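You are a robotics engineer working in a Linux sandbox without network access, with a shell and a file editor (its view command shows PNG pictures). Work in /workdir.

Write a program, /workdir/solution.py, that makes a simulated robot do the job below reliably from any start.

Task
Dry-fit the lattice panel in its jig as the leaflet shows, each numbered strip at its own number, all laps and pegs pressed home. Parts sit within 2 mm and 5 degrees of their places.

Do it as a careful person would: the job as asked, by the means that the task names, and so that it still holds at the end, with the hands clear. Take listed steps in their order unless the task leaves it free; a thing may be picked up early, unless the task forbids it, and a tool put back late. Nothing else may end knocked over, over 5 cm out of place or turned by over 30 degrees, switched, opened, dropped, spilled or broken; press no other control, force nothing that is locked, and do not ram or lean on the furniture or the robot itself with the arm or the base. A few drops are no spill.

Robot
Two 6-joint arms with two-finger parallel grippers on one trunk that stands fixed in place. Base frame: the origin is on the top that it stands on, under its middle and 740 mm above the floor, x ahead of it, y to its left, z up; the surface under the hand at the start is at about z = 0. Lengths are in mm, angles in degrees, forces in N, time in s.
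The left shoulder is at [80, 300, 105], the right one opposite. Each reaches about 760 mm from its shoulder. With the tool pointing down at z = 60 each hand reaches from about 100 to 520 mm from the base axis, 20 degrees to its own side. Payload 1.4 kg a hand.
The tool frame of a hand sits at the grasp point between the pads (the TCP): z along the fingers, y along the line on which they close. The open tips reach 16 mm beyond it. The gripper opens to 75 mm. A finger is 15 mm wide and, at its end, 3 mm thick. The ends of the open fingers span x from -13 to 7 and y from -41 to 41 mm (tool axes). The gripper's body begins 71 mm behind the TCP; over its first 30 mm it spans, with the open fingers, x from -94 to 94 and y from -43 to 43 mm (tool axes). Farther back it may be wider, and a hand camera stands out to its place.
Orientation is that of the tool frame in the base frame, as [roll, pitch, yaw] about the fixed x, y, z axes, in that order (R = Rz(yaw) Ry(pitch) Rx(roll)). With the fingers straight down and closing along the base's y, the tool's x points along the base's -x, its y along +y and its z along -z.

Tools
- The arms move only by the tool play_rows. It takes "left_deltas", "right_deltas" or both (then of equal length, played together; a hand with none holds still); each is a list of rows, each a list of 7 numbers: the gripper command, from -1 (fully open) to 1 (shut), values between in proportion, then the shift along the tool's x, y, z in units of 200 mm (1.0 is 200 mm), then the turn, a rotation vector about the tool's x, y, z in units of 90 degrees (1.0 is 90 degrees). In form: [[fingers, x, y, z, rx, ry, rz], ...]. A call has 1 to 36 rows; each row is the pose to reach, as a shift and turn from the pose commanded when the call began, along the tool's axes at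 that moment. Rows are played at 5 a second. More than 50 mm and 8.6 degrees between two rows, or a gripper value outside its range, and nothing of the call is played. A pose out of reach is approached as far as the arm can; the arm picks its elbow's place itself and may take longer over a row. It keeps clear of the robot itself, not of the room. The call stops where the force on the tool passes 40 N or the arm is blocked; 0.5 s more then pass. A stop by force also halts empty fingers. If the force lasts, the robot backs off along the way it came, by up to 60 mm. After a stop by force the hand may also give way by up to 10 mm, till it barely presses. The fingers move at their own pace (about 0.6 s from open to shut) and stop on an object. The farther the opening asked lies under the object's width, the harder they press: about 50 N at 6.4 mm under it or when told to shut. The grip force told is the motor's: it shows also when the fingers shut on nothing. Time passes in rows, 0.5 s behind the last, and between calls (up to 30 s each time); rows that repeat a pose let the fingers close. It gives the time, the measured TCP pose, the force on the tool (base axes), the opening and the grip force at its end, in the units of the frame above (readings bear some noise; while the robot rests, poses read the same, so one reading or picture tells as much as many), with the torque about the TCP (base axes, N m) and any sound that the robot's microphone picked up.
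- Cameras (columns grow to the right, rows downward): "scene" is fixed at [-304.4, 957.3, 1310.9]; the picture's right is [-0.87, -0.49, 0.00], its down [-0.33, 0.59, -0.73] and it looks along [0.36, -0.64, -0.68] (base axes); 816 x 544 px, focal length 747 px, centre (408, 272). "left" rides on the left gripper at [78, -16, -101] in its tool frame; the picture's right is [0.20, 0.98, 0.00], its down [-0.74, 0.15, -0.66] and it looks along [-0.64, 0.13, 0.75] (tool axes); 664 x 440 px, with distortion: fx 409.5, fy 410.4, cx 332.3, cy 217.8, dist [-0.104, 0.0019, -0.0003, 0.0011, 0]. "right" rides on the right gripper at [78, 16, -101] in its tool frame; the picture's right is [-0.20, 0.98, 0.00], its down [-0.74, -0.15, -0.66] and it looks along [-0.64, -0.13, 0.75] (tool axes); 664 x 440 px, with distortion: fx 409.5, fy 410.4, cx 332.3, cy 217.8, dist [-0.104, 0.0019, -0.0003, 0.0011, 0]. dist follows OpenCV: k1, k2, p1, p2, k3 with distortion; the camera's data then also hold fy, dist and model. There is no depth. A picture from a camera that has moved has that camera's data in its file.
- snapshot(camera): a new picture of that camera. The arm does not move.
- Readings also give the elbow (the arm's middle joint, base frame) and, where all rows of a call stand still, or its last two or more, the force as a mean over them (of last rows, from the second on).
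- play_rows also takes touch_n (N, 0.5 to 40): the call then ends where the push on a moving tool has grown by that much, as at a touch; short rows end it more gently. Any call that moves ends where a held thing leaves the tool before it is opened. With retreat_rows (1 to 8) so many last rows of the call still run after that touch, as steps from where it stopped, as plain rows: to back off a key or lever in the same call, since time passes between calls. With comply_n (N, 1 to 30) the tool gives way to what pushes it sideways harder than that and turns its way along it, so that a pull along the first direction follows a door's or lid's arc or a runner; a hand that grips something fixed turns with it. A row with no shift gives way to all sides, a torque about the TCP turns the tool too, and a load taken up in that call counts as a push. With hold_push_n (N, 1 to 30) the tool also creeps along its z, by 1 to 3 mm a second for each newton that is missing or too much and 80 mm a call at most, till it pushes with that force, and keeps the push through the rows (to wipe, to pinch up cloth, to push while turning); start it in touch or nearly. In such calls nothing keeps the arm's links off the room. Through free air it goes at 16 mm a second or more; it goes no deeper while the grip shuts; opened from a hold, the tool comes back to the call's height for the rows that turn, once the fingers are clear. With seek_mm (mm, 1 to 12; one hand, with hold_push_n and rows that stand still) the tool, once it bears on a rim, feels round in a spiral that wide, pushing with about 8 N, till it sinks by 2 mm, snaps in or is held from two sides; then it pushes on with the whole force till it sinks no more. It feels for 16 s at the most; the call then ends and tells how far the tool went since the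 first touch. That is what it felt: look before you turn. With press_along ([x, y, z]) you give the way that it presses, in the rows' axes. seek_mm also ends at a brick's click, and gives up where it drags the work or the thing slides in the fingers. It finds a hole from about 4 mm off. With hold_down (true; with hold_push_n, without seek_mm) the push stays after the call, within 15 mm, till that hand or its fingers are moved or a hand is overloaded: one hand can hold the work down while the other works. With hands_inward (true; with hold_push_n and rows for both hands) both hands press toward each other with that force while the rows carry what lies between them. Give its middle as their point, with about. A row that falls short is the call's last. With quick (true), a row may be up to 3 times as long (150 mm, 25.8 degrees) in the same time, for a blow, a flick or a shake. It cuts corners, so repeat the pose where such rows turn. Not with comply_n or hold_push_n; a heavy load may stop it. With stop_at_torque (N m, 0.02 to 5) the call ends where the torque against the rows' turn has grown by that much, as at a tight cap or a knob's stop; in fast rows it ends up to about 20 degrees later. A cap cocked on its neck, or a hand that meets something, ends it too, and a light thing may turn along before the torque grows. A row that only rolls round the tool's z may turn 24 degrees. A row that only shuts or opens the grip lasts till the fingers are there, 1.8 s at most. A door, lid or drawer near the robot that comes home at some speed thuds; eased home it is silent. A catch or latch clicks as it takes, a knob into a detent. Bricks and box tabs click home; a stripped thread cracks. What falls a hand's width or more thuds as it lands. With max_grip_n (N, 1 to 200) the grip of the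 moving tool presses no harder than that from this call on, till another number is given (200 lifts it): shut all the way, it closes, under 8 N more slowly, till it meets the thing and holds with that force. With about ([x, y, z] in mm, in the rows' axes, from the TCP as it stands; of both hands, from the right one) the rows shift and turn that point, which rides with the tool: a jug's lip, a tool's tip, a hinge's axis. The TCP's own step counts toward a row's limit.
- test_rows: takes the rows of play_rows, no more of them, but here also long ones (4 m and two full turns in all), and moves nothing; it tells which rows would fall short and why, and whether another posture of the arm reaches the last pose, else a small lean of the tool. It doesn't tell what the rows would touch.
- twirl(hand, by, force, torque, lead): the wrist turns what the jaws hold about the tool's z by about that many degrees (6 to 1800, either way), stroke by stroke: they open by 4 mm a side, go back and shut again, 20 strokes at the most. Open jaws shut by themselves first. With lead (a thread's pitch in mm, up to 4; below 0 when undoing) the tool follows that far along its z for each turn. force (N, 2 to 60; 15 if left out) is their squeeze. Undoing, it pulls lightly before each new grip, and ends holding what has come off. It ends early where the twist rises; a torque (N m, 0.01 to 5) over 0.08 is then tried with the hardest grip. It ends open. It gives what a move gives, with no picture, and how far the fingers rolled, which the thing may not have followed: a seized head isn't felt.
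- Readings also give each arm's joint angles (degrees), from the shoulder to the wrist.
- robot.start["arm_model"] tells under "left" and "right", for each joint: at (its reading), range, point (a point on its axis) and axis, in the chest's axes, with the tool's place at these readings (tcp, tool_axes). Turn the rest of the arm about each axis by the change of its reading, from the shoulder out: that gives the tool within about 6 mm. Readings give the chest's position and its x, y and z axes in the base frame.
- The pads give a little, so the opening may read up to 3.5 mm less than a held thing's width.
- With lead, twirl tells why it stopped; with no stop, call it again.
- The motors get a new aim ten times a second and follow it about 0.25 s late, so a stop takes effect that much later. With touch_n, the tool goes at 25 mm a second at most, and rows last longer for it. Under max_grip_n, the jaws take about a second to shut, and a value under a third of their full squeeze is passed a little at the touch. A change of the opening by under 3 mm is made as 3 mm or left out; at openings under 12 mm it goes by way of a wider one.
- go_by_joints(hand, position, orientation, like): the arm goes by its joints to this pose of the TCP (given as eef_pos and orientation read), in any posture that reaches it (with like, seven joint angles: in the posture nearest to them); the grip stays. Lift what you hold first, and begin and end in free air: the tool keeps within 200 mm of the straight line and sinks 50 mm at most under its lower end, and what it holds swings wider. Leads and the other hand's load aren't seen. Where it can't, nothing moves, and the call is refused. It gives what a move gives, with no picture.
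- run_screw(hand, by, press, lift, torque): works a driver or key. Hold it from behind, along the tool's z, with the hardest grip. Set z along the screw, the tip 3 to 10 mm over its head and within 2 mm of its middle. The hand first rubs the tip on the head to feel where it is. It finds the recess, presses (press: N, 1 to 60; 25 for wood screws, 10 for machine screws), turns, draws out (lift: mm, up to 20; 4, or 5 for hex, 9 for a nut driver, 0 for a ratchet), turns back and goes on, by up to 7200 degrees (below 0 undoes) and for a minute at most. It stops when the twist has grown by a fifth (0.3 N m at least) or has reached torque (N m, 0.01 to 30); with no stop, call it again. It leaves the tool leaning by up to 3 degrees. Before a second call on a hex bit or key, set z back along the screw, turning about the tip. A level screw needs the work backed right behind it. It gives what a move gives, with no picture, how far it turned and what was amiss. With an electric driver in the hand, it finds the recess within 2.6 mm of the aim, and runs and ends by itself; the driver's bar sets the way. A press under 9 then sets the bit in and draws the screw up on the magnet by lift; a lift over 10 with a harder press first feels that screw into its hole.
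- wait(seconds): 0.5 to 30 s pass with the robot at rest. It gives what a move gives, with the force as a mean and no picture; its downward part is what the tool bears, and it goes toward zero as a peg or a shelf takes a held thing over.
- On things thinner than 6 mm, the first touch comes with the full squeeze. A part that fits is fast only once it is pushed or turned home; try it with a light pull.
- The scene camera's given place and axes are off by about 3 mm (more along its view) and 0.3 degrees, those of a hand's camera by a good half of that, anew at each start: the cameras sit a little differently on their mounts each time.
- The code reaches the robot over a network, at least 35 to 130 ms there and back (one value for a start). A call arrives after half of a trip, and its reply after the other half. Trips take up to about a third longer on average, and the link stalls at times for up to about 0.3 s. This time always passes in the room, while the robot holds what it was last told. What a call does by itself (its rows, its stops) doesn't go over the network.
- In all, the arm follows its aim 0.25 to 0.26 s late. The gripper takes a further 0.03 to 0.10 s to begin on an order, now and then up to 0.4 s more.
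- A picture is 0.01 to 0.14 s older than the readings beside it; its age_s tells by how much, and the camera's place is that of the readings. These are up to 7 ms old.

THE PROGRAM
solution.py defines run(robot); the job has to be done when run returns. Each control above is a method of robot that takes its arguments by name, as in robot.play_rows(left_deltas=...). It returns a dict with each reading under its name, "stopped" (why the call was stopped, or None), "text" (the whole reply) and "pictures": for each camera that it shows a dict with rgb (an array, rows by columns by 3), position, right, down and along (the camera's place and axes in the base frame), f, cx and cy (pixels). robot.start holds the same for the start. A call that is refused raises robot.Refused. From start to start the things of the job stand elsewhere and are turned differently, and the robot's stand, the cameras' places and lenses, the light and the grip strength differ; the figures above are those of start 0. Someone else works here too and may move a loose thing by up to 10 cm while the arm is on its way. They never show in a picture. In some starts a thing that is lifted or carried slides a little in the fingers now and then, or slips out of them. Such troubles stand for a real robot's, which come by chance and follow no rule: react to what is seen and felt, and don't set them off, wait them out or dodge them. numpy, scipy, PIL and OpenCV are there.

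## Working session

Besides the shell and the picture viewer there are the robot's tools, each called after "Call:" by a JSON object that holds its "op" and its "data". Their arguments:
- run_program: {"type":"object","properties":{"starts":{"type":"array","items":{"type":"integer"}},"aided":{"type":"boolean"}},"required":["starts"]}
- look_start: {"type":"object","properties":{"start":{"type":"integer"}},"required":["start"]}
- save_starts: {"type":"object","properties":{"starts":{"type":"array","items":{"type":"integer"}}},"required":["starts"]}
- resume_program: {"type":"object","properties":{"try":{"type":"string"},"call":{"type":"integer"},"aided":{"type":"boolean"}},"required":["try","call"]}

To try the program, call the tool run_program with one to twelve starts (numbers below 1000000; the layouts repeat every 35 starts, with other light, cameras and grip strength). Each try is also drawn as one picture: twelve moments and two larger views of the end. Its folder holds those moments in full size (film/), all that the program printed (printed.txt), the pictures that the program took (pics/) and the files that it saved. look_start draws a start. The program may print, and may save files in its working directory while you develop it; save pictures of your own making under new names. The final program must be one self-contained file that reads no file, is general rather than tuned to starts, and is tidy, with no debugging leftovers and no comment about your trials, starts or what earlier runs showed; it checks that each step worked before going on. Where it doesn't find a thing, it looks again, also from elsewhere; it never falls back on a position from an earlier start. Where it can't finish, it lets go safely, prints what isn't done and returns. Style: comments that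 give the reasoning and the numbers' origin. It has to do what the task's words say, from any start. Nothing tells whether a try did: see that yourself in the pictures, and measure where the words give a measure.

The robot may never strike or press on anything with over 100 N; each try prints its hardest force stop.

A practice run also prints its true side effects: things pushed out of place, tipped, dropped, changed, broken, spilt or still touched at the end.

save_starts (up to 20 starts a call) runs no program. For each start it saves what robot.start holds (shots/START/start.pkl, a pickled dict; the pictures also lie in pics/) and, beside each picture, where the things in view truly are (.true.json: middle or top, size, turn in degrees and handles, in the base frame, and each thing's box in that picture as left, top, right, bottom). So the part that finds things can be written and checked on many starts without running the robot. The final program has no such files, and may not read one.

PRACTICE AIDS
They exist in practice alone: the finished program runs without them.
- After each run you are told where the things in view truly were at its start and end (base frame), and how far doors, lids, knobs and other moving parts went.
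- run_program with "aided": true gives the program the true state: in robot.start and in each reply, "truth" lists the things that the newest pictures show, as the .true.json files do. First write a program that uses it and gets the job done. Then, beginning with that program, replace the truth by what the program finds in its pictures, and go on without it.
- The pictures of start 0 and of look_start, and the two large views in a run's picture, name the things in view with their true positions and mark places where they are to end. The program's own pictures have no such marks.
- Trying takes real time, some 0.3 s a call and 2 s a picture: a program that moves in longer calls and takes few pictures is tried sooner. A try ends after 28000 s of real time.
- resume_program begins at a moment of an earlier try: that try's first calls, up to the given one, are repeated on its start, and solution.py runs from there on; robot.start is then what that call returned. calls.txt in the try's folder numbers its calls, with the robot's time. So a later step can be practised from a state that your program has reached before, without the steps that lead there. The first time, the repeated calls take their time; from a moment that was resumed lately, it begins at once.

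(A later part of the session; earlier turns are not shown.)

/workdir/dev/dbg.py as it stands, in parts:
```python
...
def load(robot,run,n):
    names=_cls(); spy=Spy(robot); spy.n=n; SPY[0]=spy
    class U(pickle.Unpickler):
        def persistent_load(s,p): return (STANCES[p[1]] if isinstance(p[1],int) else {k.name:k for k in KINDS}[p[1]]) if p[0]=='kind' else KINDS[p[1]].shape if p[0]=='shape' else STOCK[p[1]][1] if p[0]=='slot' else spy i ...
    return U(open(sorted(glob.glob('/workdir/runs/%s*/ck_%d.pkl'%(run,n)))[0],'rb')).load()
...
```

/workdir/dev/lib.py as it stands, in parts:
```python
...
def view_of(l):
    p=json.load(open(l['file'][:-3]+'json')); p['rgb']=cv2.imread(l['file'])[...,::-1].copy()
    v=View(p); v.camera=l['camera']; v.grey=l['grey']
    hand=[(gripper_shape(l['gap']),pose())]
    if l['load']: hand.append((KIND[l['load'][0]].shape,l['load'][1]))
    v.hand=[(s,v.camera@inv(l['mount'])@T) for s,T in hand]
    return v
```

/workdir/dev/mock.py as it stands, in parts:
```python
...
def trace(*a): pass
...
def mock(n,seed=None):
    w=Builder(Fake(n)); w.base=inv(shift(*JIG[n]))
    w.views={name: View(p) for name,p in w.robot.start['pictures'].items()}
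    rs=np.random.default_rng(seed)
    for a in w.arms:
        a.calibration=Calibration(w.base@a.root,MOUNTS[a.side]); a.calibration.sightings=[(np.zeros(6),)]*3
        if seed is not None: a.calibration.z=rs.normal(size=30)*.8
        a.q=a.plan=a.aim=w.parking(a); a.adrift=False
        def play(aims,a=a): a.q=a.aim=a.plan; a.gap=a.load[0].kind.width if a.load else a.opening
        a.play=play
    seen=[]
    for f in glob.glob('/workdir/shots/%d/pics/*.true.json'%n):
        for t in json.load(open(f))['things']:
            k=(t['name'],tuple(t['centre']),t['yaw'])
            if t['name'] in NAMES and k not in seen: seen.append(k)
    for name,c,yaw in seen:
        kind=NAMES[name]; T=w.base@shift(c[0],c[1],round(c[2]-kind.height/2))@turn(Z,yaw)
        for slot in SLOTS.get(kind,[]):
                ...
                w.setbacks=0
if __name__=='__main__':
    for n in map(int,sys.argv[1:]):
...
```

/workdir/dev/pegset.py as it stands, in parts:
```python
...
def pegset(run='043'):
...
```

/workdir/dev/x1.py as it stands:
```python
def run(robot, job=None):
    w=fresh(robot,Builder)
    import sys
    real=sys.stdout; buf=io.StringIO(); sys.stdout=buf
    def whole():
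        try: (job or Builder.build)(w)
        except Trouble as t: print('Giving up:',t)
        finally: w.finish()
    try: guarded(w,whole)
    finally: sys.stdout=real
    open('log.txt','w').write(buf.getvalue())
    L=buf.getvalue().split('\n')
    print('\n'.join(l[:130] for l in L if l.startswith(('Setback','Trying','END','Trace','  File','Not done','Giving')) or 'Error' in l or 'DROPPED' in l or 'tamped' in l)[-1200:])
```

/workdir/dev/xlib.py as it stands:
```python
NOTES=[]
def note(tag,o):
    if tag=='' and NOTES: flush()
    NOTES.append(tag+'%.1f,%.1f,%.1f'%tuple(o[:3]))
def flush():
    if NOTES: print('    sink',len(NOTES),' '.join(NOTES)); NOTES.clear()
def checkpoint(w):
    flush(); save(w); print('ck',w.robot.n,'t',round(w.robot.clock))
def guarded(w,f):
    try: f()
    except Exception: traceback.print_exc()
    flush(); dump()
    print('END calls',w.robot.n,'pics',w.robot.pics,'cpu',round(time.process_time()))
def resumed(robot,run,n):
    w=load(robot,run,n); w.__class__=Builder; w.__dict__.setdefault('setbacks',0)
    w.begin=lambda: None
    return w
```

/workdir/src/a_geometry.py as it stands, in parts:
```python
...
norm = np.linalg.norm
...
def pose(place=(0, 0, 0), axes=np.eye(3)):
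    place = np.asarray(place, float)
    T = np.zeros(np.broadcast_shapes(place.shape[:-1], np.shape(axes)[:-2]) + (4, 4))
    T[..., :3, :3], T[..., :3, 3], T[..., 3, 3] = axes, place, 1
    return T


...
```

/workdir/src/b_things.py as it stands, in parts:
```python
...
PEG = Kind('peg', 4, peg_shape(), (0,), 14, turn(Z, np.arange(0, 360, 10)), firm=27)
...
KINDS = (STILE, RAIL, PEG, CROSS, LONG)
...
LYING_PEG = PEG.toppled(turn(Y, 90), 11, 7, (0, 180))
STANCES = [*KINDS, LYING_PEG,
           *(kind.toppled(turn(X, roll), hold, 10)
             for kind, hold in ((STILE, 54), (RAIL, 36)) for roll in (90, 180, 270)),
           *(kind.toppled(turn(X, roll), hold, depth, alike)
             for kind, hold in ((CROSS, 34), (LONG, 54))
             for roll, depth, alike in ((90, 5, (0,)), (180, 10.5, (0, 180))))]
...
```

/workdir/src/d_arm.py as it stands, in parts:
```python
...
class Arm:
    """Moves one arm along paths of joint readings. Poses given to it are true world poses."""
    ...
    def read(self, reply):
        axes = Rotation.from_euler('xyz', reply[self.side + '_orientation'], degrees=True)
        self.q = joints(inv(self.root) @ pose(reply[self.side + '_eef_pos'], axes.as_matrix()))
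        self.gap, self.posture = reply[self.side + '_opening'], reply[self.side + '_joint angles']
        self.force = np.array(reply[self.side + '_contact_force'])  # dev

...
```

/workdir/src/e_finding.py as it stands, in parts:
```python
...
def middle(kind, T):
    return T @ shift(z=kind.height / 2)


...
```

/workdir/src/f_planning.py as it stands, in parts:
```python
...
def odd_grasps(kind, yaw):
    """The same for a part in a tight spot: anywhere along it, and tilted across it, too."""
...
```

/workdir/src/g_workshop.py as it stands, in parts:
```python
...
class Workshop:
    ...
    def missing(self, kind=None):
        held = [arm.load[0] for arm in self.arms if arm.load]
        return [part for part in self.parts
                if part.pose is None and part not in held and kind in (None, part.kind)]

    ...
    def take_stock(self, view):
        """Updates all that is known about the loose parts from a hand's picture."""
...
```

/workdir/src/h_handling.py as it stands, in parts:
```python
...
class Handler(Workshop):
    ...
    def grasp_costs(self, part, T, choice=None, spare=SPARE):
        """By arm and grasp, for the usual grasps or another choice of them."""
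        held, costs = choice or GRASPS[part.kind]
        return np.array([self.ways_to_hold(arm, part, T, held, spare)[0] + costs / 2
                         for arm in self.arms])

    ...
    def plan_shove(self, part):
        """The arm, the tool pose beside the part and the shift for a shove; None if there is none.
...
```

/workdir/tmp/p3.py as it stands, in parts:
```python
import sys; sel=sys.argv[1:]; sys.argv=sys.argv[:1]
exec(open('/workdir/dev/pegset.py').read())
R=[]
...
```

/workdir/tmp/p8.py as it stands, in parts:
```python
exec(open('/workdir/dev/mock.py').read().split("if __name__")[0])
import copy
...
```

```bash
cd /workdir && cat > tmp/q1.py <<'EOF'
import sys; sel=sys.argv[1:]; sys.argv=sys.argv[:1]
exec(open('/workdir/dev/pegset.py').read().replace("__main__","no"))
exec(open('/workdir/dev/mock.py').read().split('\n',1)[1].replace("__main__","no"))
for s,ck,L,pegs in pegset():
    if sel and str(s) not in sel: continue
    w=mock(s); w.unseen=[]; w.astray=[PEG]
    for p,(k,T,f) in zip(w.parts,L[0]['parts']): p.kind,p.pose,p.fitted=STANCES[k],T,f
    t0=time.time(); hist=[]
    for l in L:
        w.take_stock(view_of(l)); hist.append(len(w.missing(PEG)))
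    print(s,hist,'%.0fs'%(time.time()-t0))
    for part in w.parts:
        if part.kind.upright is PEG and part.loose:
            m=middle(part.kind,part.pose)[:3,3]; i=np.argmin([norm(m-c) for c,t in pegs]); t0=time.time()
            c=[w.grasp_costs(part,part.pose).min()]
            if part.kind is LYING_PEG: c+=[w.grasp_costs(part,part.pose,odd_grasps(part.kind,y),4.5).min() for y in (0,90)]
            t1=time.time()-t0
            print('  ',m.round(),'pitch %.0f'%np.degrees(np.arcsin(part.pose[2,0])),'stand' if part.kind is PEG else '','err',(m-pegs[i][0]).round(),pegs[i][1]['tilt'],np.array(c),'%.0fs'%t1, bool(w.plan_shove(part)) if np.isinf(min(c)) else '')
EOF
export OMP_NUM_THREADS=1; (python3 tmp/q1.py 1 3 7 8 > tmp/o1.txt 2>&1 &  python3 tmp/q1.py 10 15 19 24 > tmp/o2.txt 2>&1; wait); cat tmp/o1.txt tmp/o2.txt
```

```text
1 [3, 1, 1, 0, 0, 0, 0, 0, 0, 0, 0, 0] 5s
   [  2. 405.  22.] pitch 0 stand err [-0.  0. -0.] 0 [0.52] 0s 
   [108. 363.   4.] pitch -1  err [ -8. -22.   0.] 90 [ inf  inf 4.55] 1s 
   [116. 385.   4.] pitch -0  err [-0.  0.  0.] 90 [3.92 4.48 4.73] 1s 
   [-28. 204.   5.] pitch -5  err [-0.  0.  1.] 90 [ inf 3.51  inf] 2s 
3 [3, 0, 1, 1, 1, 1, 1, 1, 1, 1, 1, 0] 14s
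   [-17. 250.  14.] pitch -0  err [ -46. -111.   10.] 90 [ inf 2.   1.75] 2s 
   [-23. 382.   5.] pitch 3  err [0. 1. 1.] 90 [ inf  inf 7.35] 2s 
   [ 29. 361.   5.] pitch -2  err [0. 0. 1.] 90 [  inf   inf 10.29] 2s 
   [-10. 409.  20.] pitch 1  err [-1.  0. -0.] 90 [0.58 0.84 0.95] 2s 
7 [4, 2, 0, 0, 0, 1, 1, 1, 1, 1, 1, 0] 9s
   [-102.  208.    4.] pitch -1  err [0. 1. 0.] 90 [9.1  3.12 2.46] 4s 
   [-17. 369.  10.] pitch -23  err [ 0. -1.  0.] 66 [0.92 1.03  inf] 2s 
   [ 79. 227.  16.] pitch -1  err [-1. -0.  0.] 90 [0.63 2.06 1.72] 2s 
   [ 41. 402.  20.] pitch 2  err [-1. -1. -0.] 90 [0.5  1.02 1.17] 2s 
8 [4, 4, 2, 2, 1, 1, 1, 1, 1, 1, 1, 1] 18s
   [ 82. 363.   5.] pitch 2  err [-0. -0.  1.] 90 [ inf  inf 8.09] 2s 
   [-40. 389.  20.] pitch -0  err [ 0.  0. -0.] 90 [0.67 0.94 0.87] 2s 
   [ 86. 253.  21.] pitch 22  err [0. 0. 1.] 73 [ 2.09  1.47 32.35] 1s 
10 [3, 2, 2, 1, 1, 1, 1, 0, 1, 1, 1, 1] 9s
   [ 92. 405.  22.] pitch 0 stand err [ 0.  0. -0.] 0 [0.53] 0s 
   [ -9. 371.   5.] pitch -1  err [-0. -0.  1.] 90 [5.94 4.16 1.88] 2s 
   [ 32. 323.  17.] pitch -1  err [ 0. -1.  1.] 90 [ 2.93 10.75 10.7 ] 2s 
15 [4, 3, 1, 1, 0, 0, 0, 0, 0, 0, 0, 0] 9s
   [ 99. 377.  12.] pitch 36  err [-0. -0.  0.] 56 [1.47 1.87  inf] 3s 
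   [ 50. 305.  15.] pitch -1  err [-0.  0. -1.] 90 [ inf 8.98 2.62] 2s 
   [-17. 466.   4.] pitch 1  err [-1.  0.  0.] 90 [0.44 0.86 0.65] 2s 
   [ 35. 291.  16.] pitch -1  err [ 0. -0.  0.] 90 [12.97   inf   inf] 2s 
19 [3, 4, 4, 4, 4, 4, 4, 4, 1, 1, 1, 1] 11s
   [ 65. 206.  10.] pitch -22  err [ 0. -1.  1.] 70 [1.66 0.47  inf] 2s 
   [-155.   88.    5.] pitch 3  err [-0.  1.  1.] 90 [0.45 0.91 1.64] 3s 
   [ 68. 166.  33.] pitch -5  err [0. 1. 1.] 90 [0.71 0.96 1.02] 3s 
24 [2, 2, 2, 2, 1, 0, 0, 0, 0, 0, 0, 0] 7s
   [-42. 405.  22.] pitch 0 stand err [-0.  0. -0.] 0 [0.51] 0s 
   [ 48. 405.  22.] pitch 0 stand err [ 0.  0. -0.] 0 [0.5] 0s 
   [141. 375.   4.] pitch -1  err [ 94. -30. -19.] 0 [2.52 1.4  0.99] 2s 
   [ 97. 211.   5.] pitch 7  err [-0. -0.  1.] 90 [10.43  4.19   inf] 1s 
```

```bash
cd /workdir && ls dev; grep -l resumed dev/*.py; cat dev/x10.py 2>/dev/null | head -40; cat dev/build.sh; ls runs | tail -22; df -h /workdir | tail -1
```

```text
base.py
boot.py
build.sh
cal0.py
dbg.py
drop.py
e1.py
e2.py
e3.py
e4.py
ed.py
final.sh
fing.py
geo0.py
geo1.py
geo2.py
geo3.py
kin0.py
lib.py
lint.py
mock.py
mont.py
ovl.py
pegs.py
pegset.py
rect.py
stat.py
tilt.py
tri.py
vis0.py
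x1.py
x10.py
x11.py
x2.py
x3.py
x4.py
x5.py
x6.py
x7.py
x8.py
x9.py
xlib.py
dev/x2.py
dev/xlib.py
# aided experiment: frame + pegs, then tilt the pegs on purpose and inspect; compares with the true tilt
TRUE={}
_look2=Workshop.look
def look2(self,arm):
    v=_look2(self,arm); tr=self.robot.truth or []
    if isinstance(tr,dict): tr=sum((x for x in tr.values() if isinstance(x,list)),[])
    for t in tr:
        if t.get('name')=='corner peg' and self.base is not None:
            p=apply(self.base,[t['centre']])[0]
            for j,C in enumerate(CORNERS):
                if norm(p[:2]-C[:2,3])<25: TRUE[j]=(t['tilt'],t['centre'][2],self.robot.n)
    return v
Workshop.look=look2
_measure=Fitter.measure
def measure(self,parts):
    n0=self.robot.n; g=_measure(self,parts)
    for p in parts:
        if p.kind is PEG:
            j=int(np.argmin([norm(p.pose[:2,3]-C[:2,3]) for C in CORNERS])); x=g[p].result() if g[p].looks else np.zeros(6)
            print('PEG',n0,self.robot.n,j,'looks',len(g[p].looks),'doubt %.2f z %.1f tilt %.1f'%(g[p].doubt(),x[2],norm(x[3:])),x[3:5],'true',TRUE.get(j))
    return g
Fitter.measure=measure
_run=run
def run(robot):
    def job(w):
        w.begin(); w.search(w.parts)
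        for step in STEPS[:3]: w.do(step)
        for rep in range(2):
            for peg in [p for p in w.parts if p.kind is PEG]:
                if rep==0: w.tamp(peg,0,27); continue
                held,costs=GRASPS[PEG]; held=(PEG.alike[:,None]@held).reshape(-1,4,4)
                arm,tool=w.reach(peg,held,np.resize(costs,len(held)),False)
                arm.descend(tool,(24,16,7,0)); o=arm.opening; arm.grip(0)
                a=RANDOM.uniform(0,6.28); T=pose(peg.pose[:3,3]+(0,0,28))
                arm.exert(T,np.array([(5*np.cos(a),5*np.sin(a),-4,0)]*4)); arm.relax(); arm.grip(o); w.withdraw(arm)
            print('PEG disturbed',rep); print('PEG left',w.inspect(STEPS[2]))
    _run(robot,job)
#!/bin/bash
# usage: dev/build.sh [dev files to append]  -> solution.py
cd /workdir; cat src/[a-z]_*.py "$@" > solution.py; python3 -m py_compile solution.py && rm -rf __pycache__
041_start21
041_start5
042_start112
042_start113
042_start114
042_start115
042_start116
042_start117
042_start118
042_start119
042_start120
042_start121
042_start122
042_start123
043_start1
043_start10
043_start15
043_start19
043_start24
043_start3
043_start7
043_start8
/dev/vda        252G  6.9G   75G   9% /
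```

```bash
cd /workdir && cat > dev/drop.py <<'EOF'

# ---- dev only: lets go of a carried part at a random row, to practise the recovery ----
DROP={'p':{},'rs':np.random.default_rng(int(time.time()*1000)%10**9),'left':99}
_follow=Arm.follow; _rows=Arm.rows
def follow(self,path):
    self.dropping=bool(self.load) and DROP['left']>0 and self.load[0].kind in KINDS and DROP['rs'].random()<len(path)/50*DROP['p'].get(self.load[0].kind.name,0)
    try: _follow(self,path)
    finally: self.dropping=False
def rows(self,aims):
    r=_rows(self,aims)
    if getattr(self,'dropping',False):
        self.dropping=False; DROP['left']-=1
        R=r[self.side+'_deltas']; k=int(DROP['rs'].integers(0,max(len(R)-2,1))); self.opening=self.load[0].kind.width+8
        stop=min(k+4,len(R)-1); aims[stop:]=aims[stop]
        for i in range(k,len(R)): R[i]=[1-self.opening/37.5]+R[min(i,stop)][1:]
        trace('LET GO',self.load[0].kind.name,k,len(R))
    return r
Arm.follow=follow; Arm.rows=rows
EOF
cat > dev/x12.py <<'EOF'

DROP['p']={'stile':.15,'rail':.15,'peg':.3,'cross strip':.25,'long strip':.3}; DROP['left']=6
EOF
sed -i "s/w.__dict__.setdefault('setbacks',0)/w.__dict__.setdefault('setbacks',0); w.__dict__.setdefault('glimpses',[])/" dev/xlib.py
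dev/build.sh dev/dbg.py dev/xlib.py dev/x1.py dev/drop.py dev/x12.py; OMP_NUM_THREADS=1 python3 dev/mock.py 0 5
```

```text
Traceback (most recent call last):
  File "/workdir/dev/mock.py", line 75, in <module>
    t=time.time(); log=[]; w=mock(n); play_out(w,log); print(n,JIG[n],'%.0fs'%(time.time()-t),' '.join(log),flush=True)
                                      ~~~~~~~~^^^^^^^
  File "/workdir/dev/mock.py", line 54, in play_out
    w.travel(arm,arm.solve(up(tool,HOVER)),op)
    ~~~~~~~~^^^^^^^^^^^^^^^^^^^^^^^^^^^^^^^^^^
  File "/workdir/src/g_workshop.py", line 135, in travel
    arm.anchor()  # over many calls, the commanded pose can creep away by millimetres
    ~~~~~~~~~~^^
  File "/workdir/src/d_arm.py", line 269, in anchor
    self.read(self.robot.go_by_joints(hand=self.side, position=tool[:3, 3].tolist(),
              ^^^^^^^^^^^^^^^^^^^^^^^
AttributeError: 'Fake' object has no attribute 'go_by_joints'
```

```bash
cd /workdir && sed -i 's/        a.play=play/        a.play=play; a.anchor=lambda: None/' dev/mock.py; OMP_NUM_THREADS=1 python3 dev/mock.py 0 5
```

```text
shove [   2.49   27.87   19.15 -162.44    5.54   -0.05] [ -27.18 -101.42    0.  ]
0 (310, -185) 19s stil:stop rail:stop DRAG cros:stop
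5 (260, 165) 11s rail:stop
```

Call:
{"op": "run_program", "data": {"starts": [0,1,2,3,4,5,7,8], "aided": true}}

```text
start 0: the program ran to its end; ended at 4502 s after 2073 calls; force stops 0; side effects: none; picture: runs/044_start0/film.png
truly, at the start (base frame, mm): frame stile middle [369.0, -467.0, 8.0], turned 3.0 degrees; frame rail middle [231.0, -585.0, 8.0], turned 168.0 degrees; frame stile middle [518.0, -535.0, 8.0], turned 0.0 degrees; frame rail middle [445.0, -674.0, 8.0], turned -120.0 degrees; numbered cross strip middle [96.0, 164.0, 9.0], turned 19.0 degrees; numbered cross strip middle [253.0, 105.0, 16.0], turned -90.0 degrees; numbered cross strip middle [376.0, 105.0, 16.0], turned -90.0 degrees; numbered cross strip middle [434.0, 194.0, 9.0], turned 174.0 degrees; numbered cross strip middle [458.0, 105.0, 16.0], turned -90.0 degrees; long notched strip middle [461.0, -185.0, 16.0], turned -90.0 degrees; long notched strip middle [499.0, -185.0, 16.0], turned -90.0 degrees; corner peg middle [267.0, 220.0, 23.0], turned -90.0 degrees; corner peg middle [312.0, 220.0, 23.0], turned -90.0 degrees; corner peg middle [357.0, 220.0, 23.0], turned -90.0 degrees; corner peg middle [402.0, 220.0, 23.0], turned -90.0 degrees; star knob middle [360.0, 478.0, 12.0], turned -90.0 degrees
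truly, at the end (base frame, mm): frame stile middle [377.0, -185.0, 20.0], turned 90.0 degrees; frame rail middle [310.0, -342.0, 20.0], turned 0.0 degrees; frame stile middle [243.0, -185.0, 20.0], turned -90.0 degrees; frame rail middle [310.0, -28.0, 20.0], turned 180.0 degrees; numbered cross strip middle [310.0, -185.0, 21.0], turned 180.0 degrees; numbered cross strip middle [310.0, -77.0, 21.0], turned 180.0 degrees; numbered cross strip middle [310.0, -257.0, 21.0], turned 180.0 degrees; numbered cross strip middle [310.0, -149.0, 21.0], turned 180.0 degrees; numbered cross strip middle [305.0, -491.0, 9.0], turned 46.0 degrees; numbered cross strip middle [310.0, -113.0, 21.0], turned 180.0 degrees; numbered cross strip middle [310.0, -221.0, 21.0], turned 180.0 degrees; long notched strip middle [461.0, -185.0, 16.0], turned -90.0 degrees; long notched strip middle [499.0, -185.0, 16.0], turned -90.0 degrees; corner peg middle [342.0, -292.0, 16.0], turned -89.0 degrees; corner peg middle [243.0, -28.0, 30.0], turned -129.0 degrees; hold-down arm middle [255.0, 488.0, 16.0], turned -90.0 degrees
  r = _umath_linalg.det(a, signature=signature)
lace.
Trying again, as the cross strip is stuck 6 mm over its place.
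Trying again, as the cross strip is stuck 6 mm over its place.
Trying again, as the cross strip is stuck 6 mm over its place.
Setback: the cross strip is stuck 6 mm over its place.
Trying again, as the cross strip is stuck 6 mm over its place.
Trying again, as the cross strip is stuck 6 mm over its place.
Trying again, as the cross strip is stuck 6 mm over its place.
Setback: the cross strip is stuck 6 mm over its place.
Trying again, as the right arm fell short of its aim.
Trying again, as the right arm fell short of its aim.
Setback: SVD did not converge.
Setback: something is in the way of the cross strip.
Setback: something is in the way of the cross strip.
Setback: something is in the way of the cross strip.
Setback: something is in the way of the cross strip.
Setback: something is in the way of the cross strip.
Giving up: the cross strips could not be fitted
Setback: something is in the way of the cross strip.
Setback: something is in the way of the cross strip.
Setback: something is in the way of the cross strip.
Not done: cross strip (7), long strip (far), long strip (near).
END calls 2073 pics 304 cpu 357

start 1: the program ran to its end; ended at 2403 s after 1246 calls; force stops 0; side effects: none; picture: runs/044_start1/film.png
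truly, at the start (base frame, mm): frame stile middle [321.0, -109.0, 8.0], turned -1.0 degrees; frame rail middle [284.0, -330.0, 8.0], turned 71.0 degrees; frame stile middle [358.0, -179.0, 8.0], turned 2.0 degrees; frame rail middle [463.0, -299.0, 8.0], turned 35.0 degrees; numbered cross strip middle [139.0, 462.0, 9.0], turned -165.0 degrees; numbered cross strip middle [253.0, 405.0, 16.0], turned -90.0 degrees; numbered cross strip middle [294.0, 405.0, 16.0], turned -90.0 degrees; numbered cross strip middle [335.0, 405.0, 16.0], turned -90.0 degrees; numbered cross strip middle [376.0, 405.0, 16.0], turned -90.0 degrees; numbered cross strip middle [417.0, 405.0, 16.0], turned -90.0 degrees; numbered cross strip middle [458.0, 405.0, 16.0], turned -90.0 degrees; long notched strip middle [461.0, 115.0, 16.0], turned -90.0 degrees; long notched strip middle [499.0, 115.0, 16.0], turned -90.0 degrees; corner peg middle [267.0, 520.0, 23.0], turned -90.0 degrees; corner peg middle [312.0, 520.0, 23.0], turned -90.0 degrees; corner peg middle [357.0, 520.0, 23.0], turned -90.0 degrees
truly, at the end (base frame, mm): frame stile middle [243.0, 115.0, 20.0], turned -90.0 degrees; frame rail middle [355.0, -34.0, 34.0], turned 39.0 degrees; frame stile middle [377.0, 115.0, 20.0], turned 90.0 degrees; frame rail middle [311.0, 272.0, 20.0], turned -180.0 degrees; numbered cross strip middle [311.0, 116.0, 21.0], turned -180.0 degrees; numbered cross strip middle [311.0, 224.0, 21.0], turned -180.0 degrees; numbered cross strip middle [310.0, 44.0, 21.0], turned -180.0 degrees; numbered cross strip middle [311.0, 152.0, 21.0], turned -180.0 degrees; numbered cross strip middle [310.0, 8.0, 21.0], turned -180.0 degrees; numbered cross strip middle [311.0, 188.0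, 21.0], turned -180.0 degrees; numbered cross strip middle [311.0, 80.0, 21.0], turned -180.0 degrees; long notched strip middle [293.0, 115.0, 21.0], turned -90.0 degrees; long notched strip middle [328.0, 116.0, 21.0], turned -90.0 degrees; corner peg middle [377.0, -42.0, 30.0], turned -179.0 degrees; corner peg middle [378.0, 272.0, 30.0], turned -130.0 degrees; corner peg middle [243.0, 273.0, 30.0], turned -110.0 degrees
Setback: the stile can not be brought there as it is held.
Setback: the peg has slipped out of the fingers.
    276 DROPPED peg [  67.99 -158.04   26.55   -0.02   -0.19  -89.98]
Setback: the peg has slipped out of the fingers.
    335 DROPPED peg [  3.05 404.35  36.39   0.09  -0.13   0.1 ]
Setback: the cross strip has slipped out of the fingers.
    631 DROPPED cross strip [-0.59 36.31 33.91  0.08  0.33  0.03]
Setback: the cross strip is not where it was.
Setback: the cross strip has slipped out of the fingers.
    697 DROPPED cross strip [ -2.36 193.07  66.67   0.06   2.16   5.69]
Setback: the cross strip has slipped out of the fingers.
    768 DROPPED cross strip [ 74.06 267.97  68.16   0.12   0.07  84.38]
    928 tamped rail -66.4 0.59
Setback: the long strip has slipped out of the fingers.
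    999 DROPPED long strip [152.28  -0.21  35.66   0.34  -0.02  90.17]
Trying again, as the long strip is stuck 10 mm over its place.
Not done: a rail may not be home.
END calls 1246 pics 221 cpu 144

start 2: the program ran to its end; ended at 1894 s after 919 calls; force stops 0; side effects: none; picture: runs/044_start2/film.png
truly, at the start (base frame, mm): frame stile middle [250.0, -419.0, 8.0], turned 1.0 degrees; frame rail middle [316.0, -583.0, 8.0], turned 27.0 degrees; frame stile middle [372.0, -472.0, 8.0], turned 0.0 degrees; frame rail middle [567.0, -577.0, 8.0], turned -131.0 degrees; numbered cross strip middle [128.0, 120.0, 9.0], turned -46.0 degrees; numbered cross strip middle [253.0, 105.0, 16.0], turned -90.0 degrees; numbered cross strip middle [294.0, 105.0, 16.0], turned -90.0 degrees; numbered cross strip middle [335.0, 105.0, 16.0], turned -90.0 degrees; numbered cross strip middle [376.0, 105.0, 16.0], turned -90.0 degrees; numbered cross strip middle [417.0, 105.0, 16.0], turned -90.0 degrees; numbered cross strip middle [458.0, 105.0, 16.0], turned -90.0 degrees; long notched strip middle [461.0, -185.0, 16.0], turned -90.0 degrees; long notched strip middle [499.0, -185.0, 16.0], turned -90.0 degrees; corner peg middle [267.0, 220.0, 23.0], turned -90.0 degrees; corner peg middle [312.0, 220.0, 23.0], turned -90.0 degrees; corner peg middle [357.0, 220.0, 23.0], turned -90.0 degrees
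truly, at the end (base frame, mm): frame stile middle [377.0, -185.0, 20.0], turned 90.0 degrees; frame rail middle [310.0, -342.0, 20.0], turned 0.0 degrees; frame stile middle [243.0, -185.0, 20.0], turned -90.0 degrees; frame rail middle [311.0, -28.0, 20.0], turned -180.0 degrees; numbered cross strip middle [311.0, -184.0, 21.0], turned 180.0 degrees; numbered cross strip middle [311.0, -76.0, 21.0], turned 180.0 degrees; numbered cross strip middle [311.0, -256.0, 21.0], turned 180.0 degrees; numbered cross strip middle [311.0, -148.0, 21.0], turned 180.0 degrees; numbered cross strip middle [311.0, -292.0, 21.0], turned 180.0 degrees; numbered cross strip middle [311.0, -112.0, 21.0], turned 0.0 degrees; numbered cross strip middle [311.0, -220.0, 21.0], turned 180.0 degrees; long notched strip middle [328.0, -185.0, 21.0], turned -90.0 degrees; long notched strip middle [293.0, -184.0, 21.0], turned -90.0 degrees; corner peg middle [377.0, -342.0, 30.0], turned -145.0 degrees; corner peg middle [378.0, -28.0, 30.0], turned -130.0 degrees; corner peg middle [244.0, -28.0, 30.0], turned -140.0 degrees
Setback: the cross strip has slipped out of the fingers.
    481 DROPPED cross strip [ 1.43  0.67 10.91 -0.12 -0.16  0.2 ]
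Setback: the cross strip has slipped out of the fingers.
    569 DROPPED cross strip [ -0.4  -71.94  12.43   0.01  -0.36  -0.23]
Setback: the fingers did not close on the cross strip.
Setback: the long strip has slipped out of the fingers.
    760 DROPPED long strip [-17.89   2.24  44.65   0.2   -0.31  90.16]
END calls 919 pics 151 cpu 140

start 3: the program ran to its end; ended at 2163 s after 951 calls; force stops 0; side effects: none; picture: runs/044_start3/film.png
truly, at the start (base frame, mm): frame stile middle [321.0, -219.0, 8.0], turned -5.0 degrees; frame rail middle [352.0, -410.0, 8.0], turned 60.0 degrees; frame stile middle [346.0, -291.0, 8.0], turned -2.0 degrees; frame rail middle [513.0, -419.0, 8.0], turned -45.0 degrees; numbered cross strip middle [147.0, 181.0, 9.0], turned -69.0 degrees; numbered cross strip middle [253.0, 305.0, 16.0], turned -90.0 degrees; numbered cross strip middle [310.0, 222.0, 9.0], turned 6.0 degrees; numbered cross strip middle [335.0, 305.0, 16.0], turned -90.0 degrees; numbered cross strip middle [376.0, 305.0, 16.0], turned -90.0 degrees; numbered cross strip middle [417.0, 305.0, 16.0], turned -90.0 degrees; numbered cross strip middle [458.0, 305.0, 16.0], turned -90.0 degrees; long notched strip middle [461.0, 15.0, 16.0], turned -90.0 degrees; long notched strip middle [499.0, 15.0, 16.0], turned -90.0 degrees; corner peg middle [267.0, 420.0, 23.0], turned -90.0 degrees; corner peg middle [312.0, 420.0, 23.0], turned -90.0 degrees; corner peg middle [357.0, 420.0, 23.0], turned -90.0 degrees
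truly, at the end (base frame, mm): frame stile middle [243.0, 15.0, 20.0], turned -90.0 degrees; frame rail middle [310.0, -142.0, 20.0], turned 0.0 degrees; frame stile middle [377.0, 15.0, 20.0], turned 90.0 degrees; numbered cross strip middle [147.0, 181.0, 9.0], turned -69.0 degrees; numbered cross strip middle [253.0, 305.0, 16.0], turned -90.0 degrees; numbered cross strip middle [329.0, 304.0, 15.0], turned -89.0 degrees; numbered cross strip middle [379.0, 305.0, 16.0], turned -90.0 degrees; numbered cross strip middle [417.0, 305.0, 16.0], turned -90.0 degrees; numbered cross strip middle [458.0, 305.0, 16.0], turned -90.0 degrees; long notched strip middle [461.0, 15.0, 16.0], turned -90.0 degrees; long notched strip middle [499.0, 15.0, 16.0], turned -90.0 degrees; corner peg middle [316.0, 400.0, 4.0], turned -90.0 degrees; corner peg middle [377.0, -142.0, 30.0], turned 169.0 degrees; hold-down arm middle [255.0, 688.0, 16.0], turned -90.0 degrees
 peg [ 83.48 198.94  47.16  -0.11  -0.26 -32.97]
Setback: the peg has slipped out of the fingers.
    335 DROPPED peg [-68.16 157.27  38.02  -0.15   0.27 -60.04]
Setback: the fingers did not close on the peg.
Setback: the peg has slipped out of the fingers.
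    516 DROPPED peg [ -66.84 -157.63   23.91   -0.01   -0.33   69.83]
Setback: the peg has slipped out of the fingers.
    559 DROPPED peg [ -66.8  -156.89   59.67   -0.1     0.02   -0.06]
Setback: the other hand did not get hold of the peg.
Setback: the fingers did not close on the peg.
Setback: the fingers did not close on the peg.
Setback: the fingers did not close on the peg.
Setback: the fingers did not close on the peg.
Setback: the fingers did not close on the peg.
Setback: the fingers did not close on the peg.
Setback: the peg is not where it was.
Setback: the fingers did not close on the peg.
Setback: the fingers did not close on the peg.
Setback: the fingers did not close on the peg.
Setback: the peg is not where it was.
Giving up: the pegs could not be fitted
Not done: peg (near right), cross strip (1), cross strip (2), cross strip (3), cross strip (4), cross strip (5), cross strip (6), 
END calls 951 pics 157 cpu 224

start 4: the program ran to its end; ended at 2275 s after 1103 calls; force stops 0; side effects: none; picture: runs/044_start4/film.png
truly, at the start (base frame, mm): frame stile middle [170.0, -106.0, 8.0], turned -2.0 degrees; frame rail middle [228.0, -333.0, 8.0], turned 129.0 degrees; frame stile middle [298.0, -176.0, 8.0], turned -176.0 degrees; frame rail middle [381.0, -292.0, 8.0], turned 137.0 degrees; numbered cross strip middle [126.0, 455.0, 9.0], turned 129.0 degrees; numbered cross strip middle [253.0, 405.0, 16.0], turned -90.0 degrees; numbered cross strip middle [294.0, 405.0, 16.0], turned -90.0 degrees; numbered cross strip middle [335.0, 405.0, 16.0], turned -90.0 degrees; numbered cross strip middle [376.0, 405.0, 16.0], turned -90.0 degrees; numbered cross strip middle [417.0, 405.0, 16.0], turned -90.0 degrees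; numbered cross strip middle [590.0, 442.0, 9.0], turned -89.0 degrees; long notched strip middle [461.0, 115.0, 16.0], turned -90.0 degrees; long notched strip middle [499.0, 115.0, 16.0], turned -90.0 degrees; corner peg middle [267.0, 520.0, 23.0], turned -90.0 degrees; corner peg middle [312.0, 520.0, 23.0], turned -90.0 degrees; corner peg middle [357.0, 520.0, 23.0], turned -90.0 degrees
truly, at the end (base frame, mm): frame stile middle [377.0, 115.0, 20.0], turned 90.0 degrees; frame stile middle [243.0, 115.0, 20.0], turned -90.0 degrees; frame rail middle [310.0, 272.0, 20.0], turned 180.0 degrees; numbered cross strip middle [310.0, 115.0, 21.0], turned 0.0 degrees; numbered cross strip middle [310.0, 223.0, 21.0], turned -180.0 degrees; numbered cross strip middle [310.0, 43.0, 21.0], turned -180.0 degrees; numbered cross strip middle [310.0, 151.0, 21.0], turned -180.0 degrees; numbered cross strip middle [310.0, 7.0, 21.0], turned -180.0 degrees; numbered cross strip middle [310.0, 187.0, 21.0], turned -180.0 degrees; numbered cross strip middle [310.0, 79.0, 21.0], turned -180.0 degrees; long notched strip middle [327.0, 116.0, 21.0], turned -90.0 degrees; long notched strip middle [292.0, 115.0, 21.0], turned -90.0 degrees; corner peg middle [243.0, 272.0, 31.0], turned 52.0 degrees; corner peg middle [376.0, 272.0, 30.0], turned -106.0 degrees
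Setback: the peg has slipped out of the fingers.
    329 DROPPED peg [ 83.21 217.56  50.18  -0.08  -0.01 -36.65]
Setback: the peg has slipped out of the fingers.
    350 DROPPED peg [ 92.29 403.58  34.77  -0.19   0.42  -0.01]
Setback: the fingers did not close on the peg.
Setback: the peg has slipped out of the fingers.
    450 DROPPED peg [ -58.94 -148.3    88.58   40.76   -9.86 -116.85]
Setback: the cross strip has slipped out of the fingers.
    605 DROPPED cross strip [-57.38 289.28  30.04   0.07   0.23  89.95]
Setback: the cross strip has slipped out of the fingers.
    654 DROPPED cross strip [-0.3  71.77 11.66  0.03  0.02 -0.09]
Setback: the cross strip is not where it was.
Trying again, as the cross strip is stuck 6 mm over its place.
Setback: the cross strip has slipped out of the fingers.
    773 DROPPED cross strip [-1.07 -0.11 31.   -0.08  0.21 -0.01]
Setback: the cross strip is not where it was.
END calls 1103 pics 178 cpu 150

start 5: the program ran to its end; ended at 3157 s after 1482 calls; force stops 0; side effects: none; picture: runs/044_start5/film.png
truly, at the start (base frame, mm): frame stile middle [247.0, -68.0, 8.0], turned -4.0 degrees; frame rail middle [263.0, -264.0, 8.0], turned -179.0 degrees; frame stile middle [195.0, -154.0, 8.0], turned 4.0 degrees; frame rail middle [429.0, -311.0, 8.0], turned 126.0 degrees; numbered cross strip middle [-18.0, 485.0, 9.0], turned 52.0 degrees; numbered cross strip middle [203.0, 455.0, 16.0], turned -90.0 degrees; numbered cross strip middle [244.0, 455.0, 16.0], turned -90.0 degrees; numbered cross strip middle [285.0, 455.0, 16.0], turned -90.0 degrees; numbered cross strip middle [315.0, 538.0, 9.0], turned 173.0 degrees; numbered cross strip middle [367.0, 455.0, 16.0], turned -90.0 degrees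; numbered cross strip middle [408.0, 455.0, 16.0], turned -90.0 degrees; long notched strip middle [411.0, 165.0, 16.0], turned -90.0 degrees; long notched strip middle [449.0, 165.0, 16.0], turned -90.0 degrees; corner peg middle [217.0, 570.0, 23.0], turned -90.0 degrees; corner peg middle [262.0, 570.0, 23.0], turned -90.0 degrees; corner peg middle [307.0, 570.0, 23.0], turned -90.0 degrees
truly, at the end (base frame, mm): frame stile middle [327.0, 165.0, 20.0], turned 90.0 degrees; frame rail middle [260.0, 8.0, 20.0], turned 0.0 degrees; frame stile middle [193.0, 165.0, 20.0], turned -90.0 degrees; frame rail middle [254.0, 372.0, 15.0], turned 179.0 degrees; numbered cross strip middle [260.0, 165.0, 21.0], turned 0.0 degrees; numbered cross strip middle [261.0, 273.0, 21.0], turned 180.0 degrees; numbered cross strip middle [260.0, 93.0, 21.0], turned 180.0 degrees; numbered cross strip middle [260.0, 201.0, 21.0], turned 180.0 degrees; numbered cross strip middle [260.0, 57.0, 21.0], turned 180.0 degrees; numbered cross strip middle [260.0, 237.0, 21.0], turned 180.0 degrees; numbered cross strip middle [260.0, 129.0, 21.0], turned 180.0 degrees; long notched strip middle [278.0, 165.0, 21.0], turned -90.0 degrees; long notched strip middle [242.0, 166.0, 21.0], turned -90.0 degrees; corner peg middle [327.0, 8.0, 30.0], turned 160.0 degrees; corner peg middle [322.0, 375.0, 22.0], turned -145.0 degrees; corner peg middle [193.0, 8.0, 30.0], turned 158.0 degrees
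Setback: the rail has slipped out of the fingers.
    166 DROPPED rail [   4.4  -159.35   22.21    0.07   -5.07   -0.27]
Setback: the peg has slipped out of the fingers.
    333 DROPPED peg [100.99 272.54  61.78   0.01  -0.35 -26.43]
Setback: the peg has slipped out of the fingers.
    417 DROPPED peg [ 92.21 403.52  34.36  -0.47   0.31   0.21]
Setback: the peg has slipped out of the fingers.
    455 DROPPED peg [-67.38 157.16  10.04  -0.19   0.58 -50.1 ]
    628 tamped peg 0 -0.78
Setback: the cross strip has slipped out of the fingers.
    757 DROPPED cross strip [ 33.7  102.59  79.61  -0.2    0.38  19.42]
Setback: something lies beside the cross strip.
Setback: something lies beside the cross strip.
Setback: something lies beside the cross strip.
Setback: the cross strip has slipped out of the fingers.
    1109 DROPPED cross strip [   0.13 -108.33   67.44   -0.06    0.28  179.89]
Setback: the cross strip is not where it was.
    1290 tamped peg 0 -8.62
END calls 1482 pics 258 cpu 235

start 7: the program ran to its end; ended at 1495 s after 673 calls; force stops 0; side effects: none; picture: runs/044_start7/film.png
truly, at the start (base frame, mm): frame stile middle [360.0, -330.0, 8.0], turned 0.0 degrees; frame rail middle [332.0, -590.0, 8.0], turned 175.0 degrees; frame stile middle [340.0, -384.0, 8.0], turned -1.0 degrees; frame rail middle [343.0, -499.0, 8.0], turned -19.0 degrees; numbered cross strip middle [26.0, 84.0, 9.0], turned -15.0 degrees; numbered cross strip middle [253.0, 205.0, 16.0], turned -90.0 degrees; numbered cross strip middle [294.0, 205.0, 16.0], turned -90.0 degrees; numbered cross strip middle [335.0, 205.0, 16.0], turned -90.0 degrees; numbered cross strip middle [376.0, 205.0, 16.0], turned -90.0 degrees; numbered cross strip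 middle [417.0, 205.0, 16.0], turned -90.0 degrees; numbered cross strip middle [557.0, 299.0, 9.0], turned -79.0 degrees; long notched strip middle [461.0, -85.0, 16.0], turned -90.0 degrees; long notched strip middle [499.0, -85.0, 16.0], turned -90.0 degrees; corner peg middle [267.0, 320.0, 23.0], turned -90.0 degrees; corner peg middle [312.0, 320.0, 23.0], turned -90.0 degrees; corner peg middle [357.0, 320.0, 23.0], turned -90.0 degrees
truly, at the end (base frame, mm): frame stile middle [377.0, -85.0, 20.0], turned 90.0 degrees; frame rail middle [309.0, 72.0, 20.0], turned -180.0 degrees; frame stile middle [243.0, -85.0, 20.0], turned -90.0 degrees; frame rail middle [310.0, -242.0, 20.0], turned 0.0 degrees; numbered cross strip middle [26.0, 84.0, 9.0], turned -15.0 degrees; numbered cross strip middle [253.0, 205.0, 16.0], turned -90.0 degrees; numbered cross strip middle [294.0, 205.0, 16.0], turned -90.0 degrees; numbered cross strip middle [335.0, 205.0, 16.0], turned -90.0 degrees; numbered cross strip middle [376.0, 205.0, 16.0], turned -90.0 degrees; numbered cross strip middle [417.0, 205.0, 16.0], turned -90.0 degrees; numbered cross strip middle [557.0, 299.0, 9.0], turned -79.0 degrees; long notched strip middle [461.0, -85.0, 16.0], turned -90.0 degrees; long notched strip middle [499.0, -85.0, 16.0], turned -90.0 degrees; corner peg middle [427.0, -192.0, 4.0], turned 6.0 degrees; star knob middle [360.0, 578.0, 12.0], turned -90.0 degrees; star knob middle [435.0, 578.0, 12.0], turned -90.0 degrees
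Setback: the peg has slipped out of the fingers.
    386 DROPPED peg [-22.6  258.28  55.18   0.01   0.05 -36.55]
Setback: the peg is not where it was.
Setback: the peg has slipped out of the fingers.
    457 DROPPED peg [ 120.15 -233.36   62.8    40.22   16.35 -158.02]
Setback: the peg is not where it was.
Setback: the fingers did not close on the peg.
Setback: the fingers did not close on the peg.
Setback: the fingers did not close on the peg.
Setback: the peg is not where it was.
Setback: the fingers did not get down beside the peg.
Setback: the fingers did not get down beside the peg.
Setback: the fingers did not get down beside the peg.
Giving up: the pegs could not be fitted
Not done: peg (near left), cross strip (1), cross strip (2), cross strip (3), cross strip (4), cross strip (5), cross strip (6), c
END calls 673 pics 110 cpu 164

start 8: the program ran to its end; ended at 2518 s after 1152 calls; force stops 0; side effects: none; picture: runs/044_start8/film.png
truly, at the start (base frame, mm): frame stile middle [438.0, -391.0, 8.0], turned 0.0 degrees; frame stile middle [192.0, -451.0, 8.0], turned 0.0 degrees; frame rail middle [524.0, -549.0, 8.0], turned 165.0 degrees; numbered cross strip middle [34.0, 98.0, 9.0], turned 143.0 degrees; numbered cross strip middle [203.0, 155.0, 16.0], turned -90.0 degrees; numbered cross strip middle [244.0, 155.0, 16.0], turned -90.0 degrees; numbered cross strip middle [299.0, 78.0, 9.0], turned -5.0 degrees; numbered cross strip middle [326.0, 155.0, 16.0], turned -90.0 degrees; numbered cross strip middle [367.0, 155.0, 16.0], turned -90.0 degrees; numbered cross strip middle [408.0, 155.0, 16.0], turned -90.0 degrees; long notched strip middle [386.0, -74.0, 9.0], turned 86.0 degrees; long notched strip middle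 [449.0, -135.0, 16.0], turned -90.0 degrees; corner peg middle [217.0, 270.0, 23.0], turned -90.0 degrees; corner peg middle [262.0, 270.0, 23.0], turned -90.0 degrees; corner peg middle [307.0, 270.0, 23.0], turned -90.0 degrees; corner peg middle [352.0, 270.0, 23.0], turned -90.0 degrees
truly, at the end (base frame, mm): frame stile middle [193.0, -135.0, 20.0], turned -90.0 degrees; frame rail middle [260.0, -292.0, 20.0], turned 0.0 degrees; frame stile middle [327.0, -135.0, 20.0], turned 90.0 degrees; frame rail middle [260.0, 22.0, 20.0], turned 180.0 degrees; numbered cross strip middle [260.0, -135.0, 21.0], turned 0.0 degrees; numbered cross strip middle [260.0, -27.0, 21.0], turned 0.0 degrees; numbered cross strip middle [260.0, -207.0, 21.0], turned 180.0 degrees; numbered cross strip middle [260.0, -99.0, 21.0], turned 180.0 degrees; numbered cross strip middle [260.0, -243.0, 21.0], turned 180.0 degrees; numbered cross strip middle [260.0, -63.0, 21.0], turned 0.0 degrees; numbered cross strip middle [260.0, -171.0, 21.0], turned 180.0 degrees; long notched strip middle [241.0, -136.0, 21.0], turned 90.0 degrees; long notched strip middle [278.0, -135.0, 21.0], turned -90.0 degrees; corner peg middle [326.0, 22.0, 30.0], turned -150.0 degrees; corner peg middle [193.0, 22.0, 30.0], turned -73.0 degrees; star knob middle [310.0, 528.0, 12.0], turned -90.0 degrees
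Trying again, as the rail has caught on a stile.
Setback: the peg has slipped out of the fingers.
    279 DROPPED peg [  65.73 -157.25   37.3    -0.11    0.3  -130.02]
Setback: the peg has slipped out of the fingers.
    392 DROPPED peg [155.49  54.77  78.08  -3.79   5.63 -74.18]
Setback: the peg has slipped out of the fingers.
    491 DROPPED peg [-141.3   131.81   10.08   -0.1     0.25  -85.05]
Setback: the peg is not where it was.
Setback: the peg has slipped out of the fingers.
    606 DROPPED peg [  47.93 -184.28   74.55   -0.04    0.53  -23.38]
Setback: the peg has slipped out of the fingers.
    667 DROPPED peg [-159.49  175.03    4.24    0.23    0.25  -84.85]
Setback: the cross strip has slipped out of the fingers.
    843 DROPPED cross strip [ 35.09 208.82  84.47  -3.77   3.51 150.64]
END calls 1152 pics 184 cpu 317
```

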